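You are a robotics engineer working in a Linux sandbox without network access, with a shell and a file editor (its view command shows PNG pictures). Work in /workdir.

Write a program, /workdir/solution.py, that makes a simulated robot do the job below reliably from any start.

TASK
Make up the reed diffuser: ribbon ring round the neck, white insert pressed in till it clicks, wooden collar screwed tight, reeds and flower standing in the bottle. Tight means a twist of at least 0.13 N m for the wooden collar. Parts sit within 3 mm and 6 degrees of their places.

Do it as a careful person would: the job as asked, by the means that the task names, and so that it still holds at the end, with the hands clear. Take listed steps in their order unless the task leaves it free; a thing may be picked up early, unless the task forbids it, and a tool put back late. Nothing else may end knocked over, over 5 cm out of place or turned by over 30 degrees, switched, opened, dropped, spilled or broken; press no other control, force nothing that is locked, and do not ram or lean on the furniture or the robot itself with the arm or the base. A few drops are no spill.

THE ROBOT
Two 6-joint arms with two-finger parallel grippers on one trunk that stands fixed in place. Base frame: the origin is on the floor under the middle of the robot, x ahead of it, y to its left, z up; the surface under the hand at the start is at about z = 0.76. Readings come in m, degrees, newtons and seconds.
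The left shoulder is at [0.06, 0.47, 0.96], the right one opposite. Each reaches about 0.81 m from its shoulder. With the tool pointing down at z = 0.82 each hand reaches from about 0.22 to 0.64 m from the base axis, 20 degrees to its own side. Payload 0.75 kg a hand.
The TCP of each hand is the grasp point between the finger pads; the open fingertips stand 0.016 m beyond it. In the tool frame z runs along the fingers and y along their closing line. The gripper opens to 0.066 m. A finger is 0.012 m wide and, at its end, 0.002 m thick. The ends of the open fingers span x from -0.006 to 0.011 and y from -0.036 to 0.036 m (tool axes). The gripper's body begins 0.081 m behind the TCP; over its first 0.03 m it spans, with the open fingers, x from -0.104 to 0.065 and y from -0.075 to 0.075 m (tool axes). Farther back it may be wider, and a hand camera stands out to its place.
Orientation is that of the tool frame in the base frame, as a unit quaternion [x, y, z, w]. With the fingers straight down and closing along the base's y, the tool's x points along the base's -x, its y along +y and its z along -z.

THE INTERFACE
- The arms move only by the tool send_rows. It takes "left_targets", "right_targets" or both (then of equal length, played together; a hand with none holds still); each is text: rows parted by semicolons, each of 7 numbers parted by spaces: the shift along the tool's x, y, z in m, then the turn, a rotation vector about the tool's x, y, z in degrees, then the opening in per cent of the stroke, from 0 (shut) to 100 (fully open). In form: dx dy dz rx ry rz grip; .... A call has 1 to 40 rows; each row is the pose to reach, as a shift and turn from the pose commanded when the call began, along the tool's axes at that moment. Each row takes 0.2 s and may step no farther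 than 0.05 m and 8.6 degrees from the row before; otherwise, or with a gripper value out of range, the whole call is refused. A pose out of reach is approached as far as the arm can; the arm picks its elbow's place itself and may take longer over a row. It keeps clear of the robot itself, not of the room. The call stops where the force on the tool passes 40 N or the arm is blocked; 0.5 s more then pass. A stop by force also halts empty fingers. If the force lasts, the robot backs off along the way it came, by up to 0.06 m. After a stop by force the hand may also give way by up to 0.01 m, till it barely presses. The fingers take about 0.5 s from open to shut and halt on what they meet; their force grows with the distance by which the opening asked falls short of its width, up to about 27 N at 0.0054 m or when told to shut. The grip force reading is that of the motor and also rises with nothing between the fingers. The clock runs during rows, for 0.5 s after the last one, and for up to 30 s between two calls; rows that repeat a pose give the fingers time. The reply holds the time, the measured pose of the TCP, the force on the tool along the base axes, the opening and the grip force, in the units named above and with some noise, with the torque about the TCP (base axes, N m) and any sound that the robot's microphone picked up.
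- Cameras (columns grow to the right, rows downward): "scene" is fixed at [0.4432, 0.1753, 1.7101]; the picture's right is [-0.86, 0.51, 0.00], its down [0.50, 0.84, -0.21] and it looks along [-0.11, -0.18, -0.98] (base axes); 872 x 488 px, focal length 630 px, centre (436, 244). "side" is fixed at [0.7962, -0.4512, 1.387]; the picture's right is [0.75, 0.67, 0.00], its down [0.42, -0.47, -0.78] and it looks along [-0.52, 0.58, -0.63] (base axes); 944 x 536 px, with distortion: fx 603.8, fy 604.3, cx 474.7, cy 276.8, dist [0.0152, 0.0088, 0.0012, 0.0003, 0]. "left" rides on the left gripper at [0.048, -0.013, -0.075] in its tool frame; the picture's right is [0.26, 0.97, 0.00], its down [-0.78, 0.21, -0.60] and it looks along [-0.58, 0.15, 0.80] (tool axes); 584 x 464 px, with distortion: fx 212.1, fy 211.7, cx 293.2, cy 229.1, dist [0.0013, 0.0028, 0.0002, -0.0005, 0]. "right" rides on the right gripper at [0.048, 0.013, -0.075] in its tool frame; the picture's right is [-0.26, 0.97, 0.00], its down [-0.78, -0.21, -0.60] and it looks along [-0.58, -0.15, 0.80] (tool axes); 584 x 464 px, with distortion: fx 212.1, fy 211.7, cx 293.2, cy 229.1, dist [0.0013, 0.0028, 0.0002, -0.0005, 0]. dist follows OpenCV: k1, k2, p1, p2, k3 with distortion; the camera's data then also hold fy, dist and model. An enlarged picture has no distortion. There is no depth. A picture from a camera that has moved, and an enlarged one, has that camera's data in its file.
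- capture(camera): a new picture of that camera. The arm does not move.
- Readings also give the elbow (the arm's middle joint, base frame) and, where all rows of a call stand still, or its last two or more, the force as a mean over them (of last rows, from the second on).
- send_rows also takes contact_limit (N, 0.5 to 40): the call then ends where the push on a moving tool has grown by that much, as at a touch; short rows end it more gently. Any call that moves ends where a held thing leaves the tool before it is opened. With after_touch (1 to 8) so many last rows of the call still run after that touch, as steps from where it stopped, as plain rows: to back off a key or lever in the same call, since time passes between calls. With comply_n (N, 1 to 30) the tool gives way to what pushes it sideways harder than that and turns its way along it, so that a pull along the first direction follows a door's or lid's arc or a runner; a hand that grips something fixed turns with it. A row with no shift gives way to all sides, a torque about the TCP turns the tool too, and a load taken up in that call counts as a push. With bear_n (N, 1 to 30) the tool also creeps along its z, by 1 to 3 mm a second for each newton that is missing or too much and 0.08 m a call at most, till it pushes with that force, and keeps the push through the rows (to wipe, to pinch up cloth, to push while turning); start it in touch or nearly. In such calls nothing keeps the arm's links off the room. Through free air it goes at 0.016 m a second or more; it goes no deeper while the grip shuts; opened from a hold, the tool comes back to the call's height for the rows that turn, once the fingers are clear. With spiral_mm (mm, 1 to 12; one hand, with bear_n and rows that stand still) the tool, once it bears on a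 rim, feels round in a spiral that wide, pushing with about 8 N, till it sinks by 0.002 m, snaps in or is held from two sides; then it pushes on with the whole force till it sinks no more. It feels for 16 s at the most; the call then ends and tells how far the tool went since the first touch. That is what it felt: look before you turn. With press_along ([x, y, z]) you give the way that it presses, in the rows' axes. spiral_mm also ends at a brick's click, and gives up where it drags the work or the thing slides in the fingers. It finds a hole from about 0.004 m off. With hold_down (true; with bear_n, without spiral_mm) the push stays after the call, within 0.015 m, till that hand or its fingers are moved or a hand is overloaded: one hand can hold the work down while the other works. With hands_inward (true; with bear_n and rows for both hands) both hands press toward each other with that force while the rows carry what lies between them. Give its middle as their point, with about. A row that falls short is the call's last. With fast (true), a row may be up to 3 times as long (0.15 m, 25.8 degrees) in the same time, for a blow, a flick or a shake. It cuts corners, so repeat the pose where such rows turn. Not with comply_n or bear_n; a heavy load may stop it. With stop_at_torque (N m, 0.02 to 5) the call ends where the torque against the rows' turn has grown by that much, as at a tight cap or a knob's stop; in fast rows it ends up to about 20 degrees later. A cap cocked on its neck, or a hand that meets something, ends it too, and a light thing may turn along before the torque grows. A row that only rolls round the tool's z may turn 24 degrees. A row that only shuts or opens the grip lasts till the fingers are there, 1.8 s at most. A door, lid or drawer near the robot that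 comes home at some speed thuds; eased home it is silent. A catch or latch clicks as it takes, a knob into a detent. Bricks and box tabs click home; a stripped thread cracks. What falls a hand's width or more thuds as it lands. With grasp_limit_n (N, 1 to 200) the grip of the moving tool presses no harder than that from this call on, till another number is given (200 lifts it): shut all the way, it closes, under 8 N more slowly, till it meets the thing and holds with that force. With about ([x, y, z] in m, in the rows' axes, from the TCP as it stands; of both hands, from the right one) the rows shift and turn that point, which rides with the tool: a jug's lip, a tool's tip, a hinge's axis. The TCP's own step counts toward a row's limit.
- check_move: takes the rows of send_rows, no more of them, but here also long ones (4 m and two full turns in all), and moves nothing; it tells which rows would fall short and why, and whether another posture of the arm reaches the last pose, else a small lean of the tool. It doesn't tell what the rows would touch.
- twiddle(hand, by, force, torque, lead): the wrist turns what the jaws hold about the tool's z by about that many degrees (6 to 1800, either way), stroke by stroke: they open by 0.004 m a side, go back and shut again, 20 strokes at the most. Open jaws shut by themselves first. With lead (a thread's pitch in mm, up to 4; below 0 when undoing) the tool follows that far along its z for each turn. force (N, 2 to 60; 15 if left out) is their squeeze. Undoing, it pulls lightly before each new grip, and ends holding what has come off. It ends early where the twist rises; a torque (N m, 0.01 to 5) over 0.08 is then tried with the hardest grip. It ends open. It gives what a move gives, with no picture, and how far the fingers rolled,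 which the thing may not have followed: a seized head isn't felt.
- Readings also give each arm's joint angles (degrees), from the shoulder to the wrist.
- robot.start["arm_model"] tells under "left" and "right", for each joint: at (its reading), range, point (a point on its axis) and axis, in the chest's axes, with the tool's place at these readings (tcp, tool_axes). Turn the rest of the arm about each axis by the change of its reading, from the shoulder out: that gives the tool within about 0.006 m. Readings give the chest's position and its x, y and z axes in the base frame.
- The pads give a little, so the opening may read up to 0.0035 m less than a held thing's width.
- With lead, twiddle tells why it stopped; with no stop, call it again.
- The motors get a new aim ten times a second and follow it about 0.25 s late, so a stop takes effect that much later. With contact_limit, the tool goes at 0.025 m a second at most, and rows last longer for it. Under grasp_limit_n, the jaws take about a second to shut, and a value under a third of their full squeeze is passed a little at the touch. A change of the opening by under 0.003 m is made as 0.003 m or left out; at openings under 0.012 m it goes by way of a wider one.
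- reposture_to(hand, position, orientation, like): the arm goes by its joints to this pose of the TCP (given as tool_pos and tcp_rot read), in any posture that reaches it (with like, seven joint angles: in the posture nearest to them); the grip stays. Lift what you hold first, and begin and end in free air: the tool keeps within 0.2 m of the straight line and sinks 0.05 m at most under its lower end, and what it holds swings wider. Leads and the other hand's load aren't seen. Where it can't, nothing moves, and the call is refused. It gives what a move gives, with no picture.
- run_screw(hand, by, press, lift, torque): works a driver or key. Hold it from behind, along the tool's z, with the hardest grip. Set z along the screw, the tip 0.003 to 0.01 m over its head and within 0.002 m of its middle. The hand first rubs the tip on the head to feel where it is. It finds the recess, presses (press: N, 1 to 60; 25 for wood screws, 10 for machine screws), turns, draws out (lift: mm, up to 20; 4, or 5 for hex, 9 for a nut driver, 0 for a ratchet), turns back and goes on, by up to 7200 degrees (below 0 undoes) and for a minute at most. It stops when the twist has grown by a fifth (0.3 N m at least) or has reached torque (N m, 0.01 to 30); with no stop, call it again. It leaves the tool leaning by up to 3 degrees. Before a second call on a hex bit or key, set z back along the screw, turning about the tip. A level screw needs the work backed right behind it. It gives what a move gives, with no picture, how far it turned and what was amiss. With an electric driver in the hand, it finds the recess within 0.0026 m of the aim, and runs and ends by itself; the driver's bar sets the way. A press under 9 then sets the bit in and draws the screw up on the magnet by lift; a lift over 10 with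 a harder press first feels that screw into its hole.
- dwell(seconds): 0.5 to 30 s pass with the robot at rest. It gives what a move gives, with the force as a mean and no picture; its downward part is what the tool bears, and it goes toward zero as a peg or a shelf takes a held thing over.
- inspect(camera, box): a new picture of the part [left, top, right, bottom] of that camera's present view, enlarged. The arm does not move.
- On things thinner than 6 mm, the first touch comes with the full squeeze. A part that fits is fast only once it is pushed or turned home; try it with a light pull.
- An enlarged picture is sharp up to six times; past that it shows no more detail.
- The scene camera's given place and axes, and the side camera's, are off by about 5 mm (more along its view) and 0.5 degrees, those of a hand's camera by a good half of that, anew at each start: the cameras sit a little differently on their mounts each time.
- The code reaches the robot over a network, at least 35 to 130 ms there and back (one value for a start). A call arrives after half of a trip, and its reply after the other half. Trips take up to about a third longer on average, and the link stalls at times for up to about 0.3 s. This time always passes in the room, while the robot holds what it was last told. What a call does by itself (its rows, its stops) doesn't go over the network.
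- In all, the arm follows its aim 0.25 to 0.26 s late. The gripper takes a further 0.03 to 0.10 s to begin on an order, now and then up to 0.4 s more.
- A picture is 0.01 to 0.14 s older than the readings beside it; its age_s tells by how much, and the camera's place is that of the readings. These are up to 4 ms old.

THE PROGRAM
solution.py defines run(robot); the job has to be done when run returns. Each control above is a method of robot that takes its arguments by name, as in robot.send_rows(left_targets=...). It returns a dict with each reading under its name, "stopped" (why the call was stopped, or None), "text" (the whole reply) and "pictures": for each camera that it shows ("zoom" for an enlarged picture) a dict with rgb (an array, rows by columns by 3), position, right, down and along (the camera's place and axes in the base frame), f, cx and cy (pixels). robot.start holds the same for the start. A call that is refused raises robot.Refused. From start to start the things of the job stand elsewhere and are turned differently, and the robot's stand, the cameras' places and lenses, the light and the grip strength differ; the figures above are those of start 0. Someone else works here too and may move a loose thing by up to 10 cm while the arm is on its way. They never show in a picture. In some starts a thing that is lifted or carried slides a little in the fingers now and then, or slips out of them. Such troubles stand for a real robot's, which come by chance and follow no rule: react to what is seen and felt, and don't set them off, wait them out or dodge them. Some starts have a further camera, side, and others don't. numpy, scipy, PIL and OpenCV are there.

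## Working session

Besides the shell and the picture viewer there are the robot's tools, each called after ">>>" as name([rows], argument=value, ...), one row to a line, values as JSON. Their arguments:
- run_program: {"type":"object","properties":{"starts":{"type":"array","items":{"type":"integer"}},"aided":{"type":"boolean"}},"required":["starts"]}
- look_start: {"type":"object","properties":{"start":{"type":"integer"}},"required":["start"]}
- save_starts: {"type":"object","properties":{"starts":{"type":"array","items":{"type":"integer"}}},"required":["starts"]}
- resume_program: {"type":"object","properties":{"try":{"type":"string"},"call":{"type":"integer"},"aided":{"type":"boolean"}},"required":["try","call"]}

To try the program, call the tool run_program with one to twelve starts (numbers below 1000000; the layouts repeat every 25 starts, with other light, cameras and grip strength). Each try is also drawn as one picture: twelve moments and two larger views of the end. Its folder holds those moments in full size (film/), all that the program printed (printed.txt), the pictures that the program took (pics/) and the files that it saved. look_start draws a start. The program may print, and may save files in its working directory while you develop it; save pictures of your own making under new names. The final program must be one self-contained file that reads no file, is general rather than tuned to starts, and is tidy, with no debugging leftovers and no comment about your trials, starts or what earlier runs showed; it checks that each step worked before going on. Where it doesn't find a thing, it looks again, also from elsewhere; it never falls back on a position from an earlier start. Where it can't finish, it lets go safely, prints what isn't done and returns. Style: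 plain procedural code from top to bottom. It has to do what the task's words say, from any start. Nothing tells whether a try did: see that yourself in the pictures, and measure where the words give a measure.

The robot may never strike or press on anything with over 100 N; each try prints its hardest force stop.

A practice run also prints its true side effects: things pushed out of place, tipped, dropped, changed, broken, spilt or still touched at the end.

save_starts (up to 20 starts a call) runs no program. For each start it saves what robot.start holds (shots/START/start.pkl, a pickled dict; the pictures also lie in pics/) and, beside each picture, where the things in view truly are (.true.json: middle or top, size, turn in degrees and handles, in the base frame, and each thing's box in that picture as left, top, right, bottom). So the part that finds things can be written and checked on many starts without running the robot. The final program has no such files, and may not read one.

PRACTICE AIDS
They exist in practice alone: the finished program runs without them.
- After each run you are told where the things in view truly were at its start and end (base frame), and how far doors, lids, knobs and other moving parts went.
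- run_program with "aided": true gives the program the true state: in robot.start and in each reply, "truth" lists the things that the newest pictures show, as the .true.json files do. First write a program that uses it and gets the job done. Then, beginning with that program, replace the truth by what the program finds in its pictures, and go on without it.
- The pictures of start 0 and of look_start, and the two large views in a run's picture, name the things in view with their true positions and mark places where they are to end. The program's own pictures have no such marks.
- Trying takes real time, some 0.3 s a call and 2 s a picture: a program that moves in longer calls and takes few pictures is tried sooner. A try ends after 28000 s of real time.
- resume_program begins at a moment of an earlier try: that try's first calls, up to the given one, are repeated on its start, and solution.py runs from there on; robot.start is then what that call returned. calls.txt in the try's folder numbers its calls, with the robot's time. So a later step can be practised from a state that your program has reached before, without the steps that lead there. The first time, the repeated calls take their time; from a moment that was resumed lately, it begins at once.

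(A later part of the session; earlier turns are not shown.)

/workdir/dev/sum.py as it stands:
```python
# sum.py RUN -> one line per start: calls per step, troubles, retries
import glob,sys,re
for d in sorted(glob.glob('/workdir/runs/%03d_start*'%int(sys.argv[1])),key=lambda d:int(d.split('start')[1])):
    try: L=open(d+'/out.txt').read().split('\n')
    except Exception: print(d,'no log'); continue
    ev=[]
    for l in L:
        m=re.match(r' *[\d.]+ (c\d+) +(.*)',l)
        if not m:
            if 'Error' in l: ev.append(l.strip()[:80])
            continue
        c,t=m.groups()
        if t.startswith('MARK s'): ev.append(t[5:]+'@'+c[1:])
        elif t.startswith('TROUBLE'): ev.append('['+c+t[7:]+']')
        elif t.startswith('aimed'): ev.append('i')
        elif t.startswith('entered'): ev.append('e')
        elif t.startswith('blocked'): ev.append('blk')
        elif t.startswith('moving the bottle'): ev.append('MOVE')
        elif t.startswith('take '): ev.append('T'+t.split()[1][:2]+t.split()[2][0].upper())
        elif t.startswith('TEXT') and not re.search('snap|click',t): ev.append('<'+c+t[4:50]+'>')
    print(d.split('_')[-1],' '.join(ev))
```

>>> run_program(starts=[8,9,13,14,15,16], aided=true)

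```text
start 8: the program ran to its end; ended at 822 s after 689 calls; force stops 0; side effects: none; picture: runs/067_start8/film.png
truly, at the start (base frame, m): diffuser bottle middle [0.285, 0.021, 0.819], turned -60.0 degrees; ribbon ring middle [0.331, 0.162, 0.764], turned 166.0 degrees; reed middle [0.297, -0.051, 0.859], turned -90.0 degrees; reed middle [0.298, -0.127, 0.859], turned -90.0 degrees; reed middle [0.349, -0.051, 0.859], turned -90.0 degrees; wood flower middle [0.298, -0.178, 0.772], turned -135.0 degrees; neck insert middle [0.429, -0.13, 0.766], turned 127.0 degrees; wooden collar middle [0.425, 0.057, 0.772], turned -139.0 degrees; reed block middle [0.323, -0.089, 0.777], turned -90.0 degrees; fern gift bow middle [0.603, 0.191, 0.986], turned -88.0 degrees; fern gift bag front handle middle [0.621, 0.195, 1.003], turned -88.0 degrees; clear cap middle [0.65, 0.159, 0.934], turned -86.0 degrees; 50 dollar hang tag middle [0.353, 0.287, 0.76], turned -177.0 degrees; 35 dollar hang tag middle [0.295, 0.287, 0.76], turned 180.0 degrees; fern gift bag back handle middle [0.667, 0.2, 1.009], turned -90.0 degrees; packed bath pouf middle [0.596, 0.217, 0.815], turned -86.0 degrees
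truly, at the end (base frame, m): diffuser bottle middle [0.288, 0.023, 0.819], turned -63.0 degrees; ribbon ring middle [0.287, 0.025, 0.856], turned -150.0 degrees; reed middle [0.286, 0.019, 0.867], turned -135.0 degrees; reed middle [0.29, 0.026, 0.866], turned -106.0 degrees; reed middle [0.292, 0.021, 0.866], turned -179.0 degrees; wood flower middle [0.289, 0.025, 0.888], turned -96.0 degrees; neck insert middle [0.288, 0.023, 0.874], turned 139.0 degrees; wooden collar middle [0.288, 0.023, 0.875], turned -155.0 degrees; 35 dollar hang tag middle [0.295, 0.287, 0.76], turned 180.0 degrees; 50 dollar hang tag middle [0.353, 0.287, 0.76], turned -177.0 degrees; tape backing middle [0.524, -0.436, 0.76], its own corners [[0.56, -0.416, 0.76], [0.486, -0.42, 0.76], [0.488, -0.456, 0.76], [0.563, -0.452, 0.76]], 100% lying open; 25 dollar hang tag middle [0.238, 0.287, 0.76], turned 177.0 degrees; fern gift bow middle [0.603, 0.191, 0.986], turned -88.0 degrees; fern gift bag front handle middle [0.621, 0.195, 1.003], turned -88.0 degrees
end 821.9 689

start 9: the program ran to its end; ended at 994 s after 769 calls; force stops 0; side effects: none; picture: runs/067_start9/film.png
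truly, at the start (base frame, m): diffuser bottle middle [0.315, 0.109, 0.819], turned -98.0 degrees; ribbon ring middle [0.247, 0.03, 0.764], turned -141.0 degrees; reed middle [0.335, -0.082, 0.859], turned -71.0 degrees; reed middle [0.36, -0.153, 0.859], turned -71.0 degrees; reed middle [0.385, -0.065, 0.859], turned -71.0 degrees; wood flower middle [0.243, -0.12, 0.772], turned -168.0 degrees; neck insert middle [0.377, 0.06, 0.766], turned -33.0 degrees; wooden collar middle [0.264, 0.185, 0.772], turned -175.0 degrees; fern gift bow middle [0.603, 0.191, 0.986], turned -88.0 degrees; fern gift bag front handle middle [0.621, 0.195, 1.003], turned -88.0 degrees; fern gift bag back handle middle [0.667, 0.2, 1.009], turned -90.0 degrees; reed block middle [0.372, -0.109, 0.777], turned -71.0 degrees; 50 dollar hang tag middle [0.353, 0.287, 0.76], turned -177.0 degrees; 35 dollar hang tag middle [0.295, 0.287, 0.76], turned 180.0 degrees; bottle cap middle [0.644, 0.233, 0.914], turned -83.0 degrees; clear cap middle [0.65, 0.159, 0.934], turned -86.0 degrees
truly, at the end (base frame, m): diffuser bottle middle [0.313, 0.109, 0.819], turned -100.0 degrees; ribbon ring middle [0.312, 0.106, 0.856], turned -24.0 degrees; reed middle [0.317, 0.107, 0.866], turned -26.0 degrees; reed middle [0.31, 0.112, 0.867], turned -31.0 degrees; reed middle [0.317, 0.111, 0.866], turned -52.0 degrees; wood flower middle [0.314, 0.11, 0.889], turned 118.0 degrees; neck insert middle [0.313, 0.109, 0.874], turned 107.0 degrees; wooden collar middle [0.313, 0.109, 0.875], turned -128.0 degrees; tape backing middle [0.524, -0.436, 0.76], its own corners [[0.56, -0.416, 0.76], [0.486, -0.42, 0.76], [0.488, -0.456, 0.76], [0.563, -0.452, 0.76]], 100% lying open; 50 dollar hang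 tag middle [0.353, 0.287, 0.76], turned -177.0 degrees; 35 dollar hang tag middle [0.295, 0.287, 0.76], turned 180.0 degrees; 25 dollar hang tag middle [0.238, 0.287, 0.76], turned 177.0 degrees; fern gift bow middle [0.603, 0.191, 0.986], turned -88.0 degrees; fern gift bag front handle middle [0.621, 0.195, 1.003], turned -88.0 degrees
Trouble: the hand missed the ring.
Trouble: the ring has slipped in the fingers.
Trouble: the reed has slipped in the fingers.
end 994.3 769

start 13: the program ran to its end; ended at 1036 s after 857 calls; force stops 0; side effects: none; picture: runs/067_start13/film.png
truly, at the start (base frame, m): diffuser bottle middle [0.358, 0.054, 0.819], turned -58.0 degrees; ribbon ring middle [0.392, -0.039, 0.764], turned -72.0 degrees; reed middle [0.301, -0.107, 0.859], turned -92.0 degrees; reed middle [0.299, -0.182, 0.859], turned -92.0 degrees; reed middle [0.353, -0.109, 0.859], turned -92.0 degrees; wood flower middle [0.226, -0.176, 0.771], turned 12.0 degrees; neck insert middle [0.41, -0.108, 0.766], turned -151.0 degrees; wooden collar middle [0.256, 0.082, 0.772], turned -116.0 degrees; reed block middle [0.326, -0.146, 0.777], turned -92.0 degrees; fern gift bow middle [0.603, 0.141, 0.986], turned -88.0 degrees; fern gift bag front handle middle [0.621, 0.145, 1.003], turned -88.0 degrees; 50 dollar hang tag middle [0.353, 0.237, 0.76], turned -177.0 degrees; 35 dollar hang tag middle [0.295, 0.237, 0.76], turned 180.0 degrees; clear cap middle [0.65, 0.109, 0.934], turned -86.0 degrees; 25 dollar hang tag middle [0.238, 0.237, 0.76], turned 177.0 degrees; fern gift bag back handle middle [0.667, 0.15, 1.009], turned -90.0 degrees
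truly, at the end (base frame, m): diffuser bottle middle [0.358, 0.055, 0.819], turned -55.0 degrees; ribbon ring middle [0.36, 0.056, 0.856], turned 117.0 degrees; reed middle [0.36, 0.056, 0.865], turned -76.0 degrees; reed middle [0.356, 0.059, 0.867], turned -150.0 degrees; reed middle [0.875, -0.279, 0.762], turned 113.0 degrees; wood flower middle [0.356, 0.056, 0.89], turned -129.0 degrees; neck insert middle [0.358, 0.055, 0.874], turned 135.0 degrees; wooden collar middle [0.358, 0.055, 0.875], turned -133.0 degrees; tape backing middle [0.524, -0.486, 0.76], its own corners [[0.56, -0.466, 0.76], [0.486, -0.47, 0.76], [0.488, -0.506, 0.76], [0.563, -0.502, 0.76]], 100% lying open; 50 dollar hang tag middle [0.353, 0.237, 0.76], turned -177.0 degrees; reed block middle [0.541, -0.325, 0.777], turned -118.0 degrees; 35 dollar hang tag middle [0.295, 0.237, 0.76], turned 180.0 degrees; 25 dollar hang tag middle [0.238, 0.237, 0.76], turned 177.0 degrees
Trouble: the hand can't hold the ring over the bottle.
Trouble: the bottle isn't where it was.
Trouble: the right hand was stopped in row 20 (right hand): the held thing left the tool; the commanded pose is now the measured one.
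Trouble: the reed isn't where it was.
Trouble: the reed isn't where it was.
Trouble: no hand gets at the reed.
Trouble: no hand gets at the reed.
A reed is neither in the block nor on the table; it may be in the bottle.
end 1036.1 857

start 14: the program ran to its end; ended at 1149 s after 1034 calls; force stops 0; side effects: none; picture: runs/067_start14/film.png
truly, at the start (base frame, m): diffuser bottle middle [0.464, 0.028, 0.819], turned -180.0 degrees; ribbon ring middle [0.473, 0.098, 0.764], turned -121.0 degrees; reed middle [0.36, -0.126, 0.859], turned -93.0 degrees; reed middle [0.356, -0.201, 0.859], turned -93.0 degrees; reed middle [0.412, -0.129, 0.859], turned -93.0 degrees; wood flower middle [0.332, -0.033, 0.771], turned -42.0 degrees; neck insert middle [0.402, 0.109, 0.766], turned 106.0 degrees; wooden collar middle [0.488, -0.085, 0.772], turned 90.0 degrees; 25 dollar hang tag middle [0.288, 0.237, 0.76], turned 177.0 degrees; reed block middle [0.384, -0.165, 0.777], turned -93.0 degrees; 35 dollar hang tag middle [0.345, 0.237, 0.76], turned 180.0 degrees; 50 dollar hang tag middle [0.403, 0.237, 0.76], turned -177.0 degrees; fern gift bow middle [0.653, 0.141, 0.986], turned -88.0 degrees; fern gift bag front handle middle [0.671, 0.145, 1.003], turned -88.0 degrees
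truly, at the end (base frame, m): diffuser bottle middle [0.412, -0.015, 0.819], turned 161.0 degrees; ribbon ring middle [0.41, -0.014, 0.856], turned -126.0 degrees; reed middle [0.411, -0.012, 0.866], turned -130.0 degrees; reed middle [0.416, -0.014, 0.867], turned -127.0 degrees; reed middle [0.416, -0.018, 0.867], turned -104.0 degrees; wood flower middle [0.407, -0.011, 0.888], turned -149.0 degrees; neck insert middle [0.412, -0.015, 0.874], turned 56.0 degrees; wooden collar middle [0.412, -0.015, 0.875], turned -150.0 degrees; tape backing middle [0.574, -0.486, 0.76], its own corners [[0.61, -0.466, 0.76], [0.536, -0.47, 0.76], [0.538, -0.506, 0.76], [0.613, -0.502, 0.76]], 100% lying open; 35 dollar hang tag middle [0.345, 0.237, 0.76], turned 180.0 degrees; 25 dollar hang tag middle [0.288, 0.237, 0.76], turned 177.0 degrees; 50 dollar hang tag middle [0.403, 0.237, 0.76], turned -177.0 degrees
Trouble: the bottle isn't where it was.
Trouble: the insert has slipped in the fingers.
Trouble: the hand can't hold the insert over the bottle.
Trouble: the bottle isn't where it was.
Trouble: the insert hasn't clicked.
Trouble: the collar isn't where it was.
end 1148.5 1034

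start 15: the program ran to its end; ended at 922 s after 724 calls; force stops 0; side effects: none; picture: runs/067_start15/film.png
truly, at the start (base frame, m): diffuser bottle middle [0.371, 0.121, 0.819], turned 86.0 degrees; ribbon ring middle [0.371, 0.237, 0.764], turned -16.0 degrees; reed middle [0.433, 0.121, 0.859], turned -86.0 degrees; reed middle [0.437, 0.046, 0.859], turned -86.0 degrees; reed middle [0.485, 0.124, 0.859], turned -86.0 degrees; wood flower middle [0.464, 0.299, 0.771], turned -165.0 degrees; neck insert middle [0.576, 0.146, 0.766], turned 162.0 degrees; wooden collar middle [0.566, 0.067, 0.772], turned 44.0 degrees; reed block middle [0.461, 0.085, 0.777], turned -86.0 degrees; 25 dollar hang tag middle [0.388, 0.437, 0.76], turned 177.0 degrees; 35 dollar hang tag middle [0.445, 0.437, 0.76], turned 180.0 degrees
truly, at the end (base frame, m): diffuser bottle middle [0.385, -0.017, 0.819], turned 39.0 degrees; ribbon ring middle [0.384, -0.02, 0.856], turned -13.0 degrees; reed middle [0.389, -0.015, 0.867], turned 68.0 degrees; reed middle [0.383, -0.021, 0.866], turned -119.0 degrees; reed middle [0.389, -0.02, 0.867], turned 39.0 degrees; wood flower middle [0.385, -0.019, 0.888], turned 82.0 degrees; neck insert middle [0.385, -0.017, 0.874], turned 124.0 degrees; wooden collar middle [0.385, -0.017, 0.875], turned 81.0 degrees; 25 dollar hang tag middle [0.388, 0.437, 0.76], turned 177.0 degrees; 35 dollar hang tag middle [0.445, 0.437, 0.76], turned 180.0 degrees; 50 dollar hang tag middle [0.502, 0.437, 0.76], turned -177.0 degrees
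end 921.6 724

start 16: the program ran to its end; ended at 980 s after 818 calls; force stops 0; side effects: none; picture: runs/067_start16/film.png
truly, at the start (base frame, m): diffuser bottle middle [0.321, 0.096, 0.819], turned -15.0 degrees; ribbon ring middle [0.317, 0.227, 0.764], turned 169.0 degrees; reed middle [0.369, 0.013, 0.859], turned -101.0 degrees; reed middle [0.355, -0.06, 0.859], turned -101.0 degrees; reed middle [0.42, 0.003, 0.859], turned -101.0 degrees; wood flower middle [0.446, 0.123, 0.771], turned -153.0 degrees; neck insert middle [0.474, -0.073, 0.766], turned 73.0 degrees; wooden collar middle [0.499, 0.125, 0.772], turned -143.0 degrees; 25 dollar hang tag middle [0.338, 0.387, 0.76], turned 177.0 degrees; 35 dollar hang tag middle [0.395, 0.387, 0.76], turned 180.0 degrees; reed block middle [0.387, -0.029, 0.777], turned -101.0 degrees; 50 dollar hang tag middle [0.453, 0.387, 0.76], turned -177.0 degrees; fern gift bow middle [0.703, 0.291, 0.986], turned -88.0 degrees; fern gift bag front handle middle [0.721, 0.295, 1.003], turned -88.0 degrees; clear cap middle [0.75, 0.259, 0.934], turned -86.0 degrees; packed bath pouf middle [0.696, 0.317, 0.815], turned -86.0 degrees
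truly, at the end (base frame, m): diffuser bottle middle [0.346, 0.122, 0.819], turned -1.0 degrees; ribbon ring middle [0.349, 0.121, 0.856], turned 55.0 degrees; reed middle [0.35, 0.125, 0.866], turned -133.0 degrees; reed middle [0.343, 0.123, 0.866], turned -137.0 degrees; reed middle [0.346, 0.127, 0.866], turned -109.0 degrees; wood flower middle [0.345, 0.124, 0.889], turned -159.0 degrees; neck insert middle [0.346, 0.122, 0.874], turned -63.0 degrees; wooden collar middle [0.346, 0.122, 0.875], turned -154.0 degrees; 25 dollar hang tag middle [0.338, 0.387, 0.76], turned 177.0 degrees; 35 dollar hang tag middle [0.395, 0.387, 0.76], turned 180.0 degrees; 50 dollar hang tag middle [0.453, 0.387, 0.76], turned -177.0 degrees; fern gift bow middle [0.703, 0.291, 0.986], turned -88.0 degrees
Trouble: no hand can bring the insert to the bottle.
Trouble: the insert isn't where it was.
Trouble: the insert isn't where it was.
Trouble: the reed isn't where it was.
Trouble: the bottle isn't where it was.
end 980.1 818
```

```bash
cd /workdir; python dev/sum.py 67
```

```text
start8 s1@50 s2@50 TriL e s3@97 TinR i s4@161 s5@185 s6@185 TcoL e s7@224 s8@364 T1R T2R T3R s9@581 TflR TflR s10@685
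start9 s1@50 s2@50 TriL [c68 the hand missed the ring] TriR [c94 the ring has slipped in the fingers] TriR e s3@156 TinL i s4@226 s5@249 s6@249 TcoL e s7@297 s8@453 T3L T2L [c545 the reed has slipped in the fingers] T1R s9@689 TflR s10@765
start13 s1@50 s2@50 TriR e [c96 the hand can't hold the ring over the bottle] TriR e s3@159 TinR i s4@222 s5@245 s6@245 TcoL e s7@287 s8@450 T1R T2R [c543 the bottle isn't where it was] <c558 right heard: thud, thud | stopped in row 20 (> [c558 the right hand was stopped in row 20 (right hand): the held thing left the tool; the commanded pose is now the measured one] T3R [c575 the reed isn't where it was] T3R TreR [c670 the reed isn't where it was] [c708 no hand gets at the reed] [c729 no hand gets at the reed] s9@777 TflR s10@853
start14 s1@50 MOVE TboL s2@84 TriL e s3@127 TinL i [c188 the bottle isn't where it was] [c201 the insert has slipped in the fingers] TinL i [c305 the hand can't hold the insert over the bottle] TinL [c335 the bottle isn't where it was] i i s4@444 [c472 the insert hasn't clicked] s5@512 s6@512 TcoR [c516 the collar isn't where it was] TcoR TcoR e s7@593 s8@747 T1R T2R T3R s9@959 TflR s10@1030
start15 s1@50 MOVE TboL s2@84 TriL e s3@132 TinL i s4@214 s5@239 s6@239 TcoL e s7@281 s8@425 T1L T2L T3L s9@642 TflL s10@720
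start16 s1@50 MOVE TboL s2@81 TriL e s3@127 [c129 no hand can bring the insert to the bottle] TinR [c143 the insert isn't where it was] TinR [c159 the insert isn't where it was] TinR TinL i s4@283 s5@305 s6@306 TcoL e s7@357 s8@495 T3L T1R T2L [c640 the reed isn't where it was] T2R s9@723 TflL [c741 the bottle isn't where it was] s10@814
```

```bash
cd /workdir; python dev/sum.py 067
```

```text
start8 s1@50 s2@50 TriL e s3@97 TinR i s4@161 s5@185 s6@185 TcoL e s7@224 s8@364 T1R T2R T3R s9@581 TflR TflR s10@685
start9 s1@50 s2@50 TriL [c68 the hand missed the ring] TriR [c94 the ring has slipped in the fingers] TriR e s3@156 TinL i s4@226 s5@249 s6@249 TcoL e s7@297 s8@453 T3L T2L [c545 the reed has slipped in the fingers] T1R s9@689 TflR s10@765
start13 s1@50 s2@50 TriR e [c96 the hand can't hold the ring over the bottle] TriR e s3@159 TinR i s4@222 s5@245 s6@245 TcoL e s7@287 s8@450 T1R T2R [c543 the bottle isn't where it was] <c558 right heard: thud, thud | stopped in row 20 (> [c558 the right hand was stopped in row 20 (right hand): the held thing left the tool; the commanded pose is now the measured one] T3R [c575 the reed isn't where it was] T3R TreR [c670 the reed isn't where it was] [c708 no hand gets at the reed] [c729 no hand gets at the reed] s9@777 TflR s10@853
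start14 s1@50 MOVE TboL s2@84 TriL e s3@127 TinL i [c188 the bottle isn't where it was] [c201 the insert has slipped in the fingers] TinL i [c305 the hand can't hold the insert over the bottle] TinL [c335 the bottle isn't where it was] i i s4@444 [c472 the insert hasn't clicked] s5@512 s6@512 TcoR [c516 the collar isn't where it was] TcoR TcoR e s7@593 s8@747 T1R T2R T3R s9@959 TflR s10@1030
start15 s1@50 MOVE TboL s2@84 TriL e s3@132 TinL i s4@214 s5@239 s6@239 TcoL e s7@281 s8@425 T1L T2L T3L s9@642 TflL s10@720
start16 s1@50 MOVE TboL s2@81 TriL e s3@127 [c129 no hand can bring the insert to the bottle] TinR [c143 the insert isn't where it was] TinR [c159 the insert isn't where it was] TinR TinL i s4@283 s5@305 s6@306 TcoL e s7@357 s8@495 T3L T1R T2L [c640 the reed isn't where it was] T2R s9@723 TflL [c741 the bottle isn't where it was] s10@814
```

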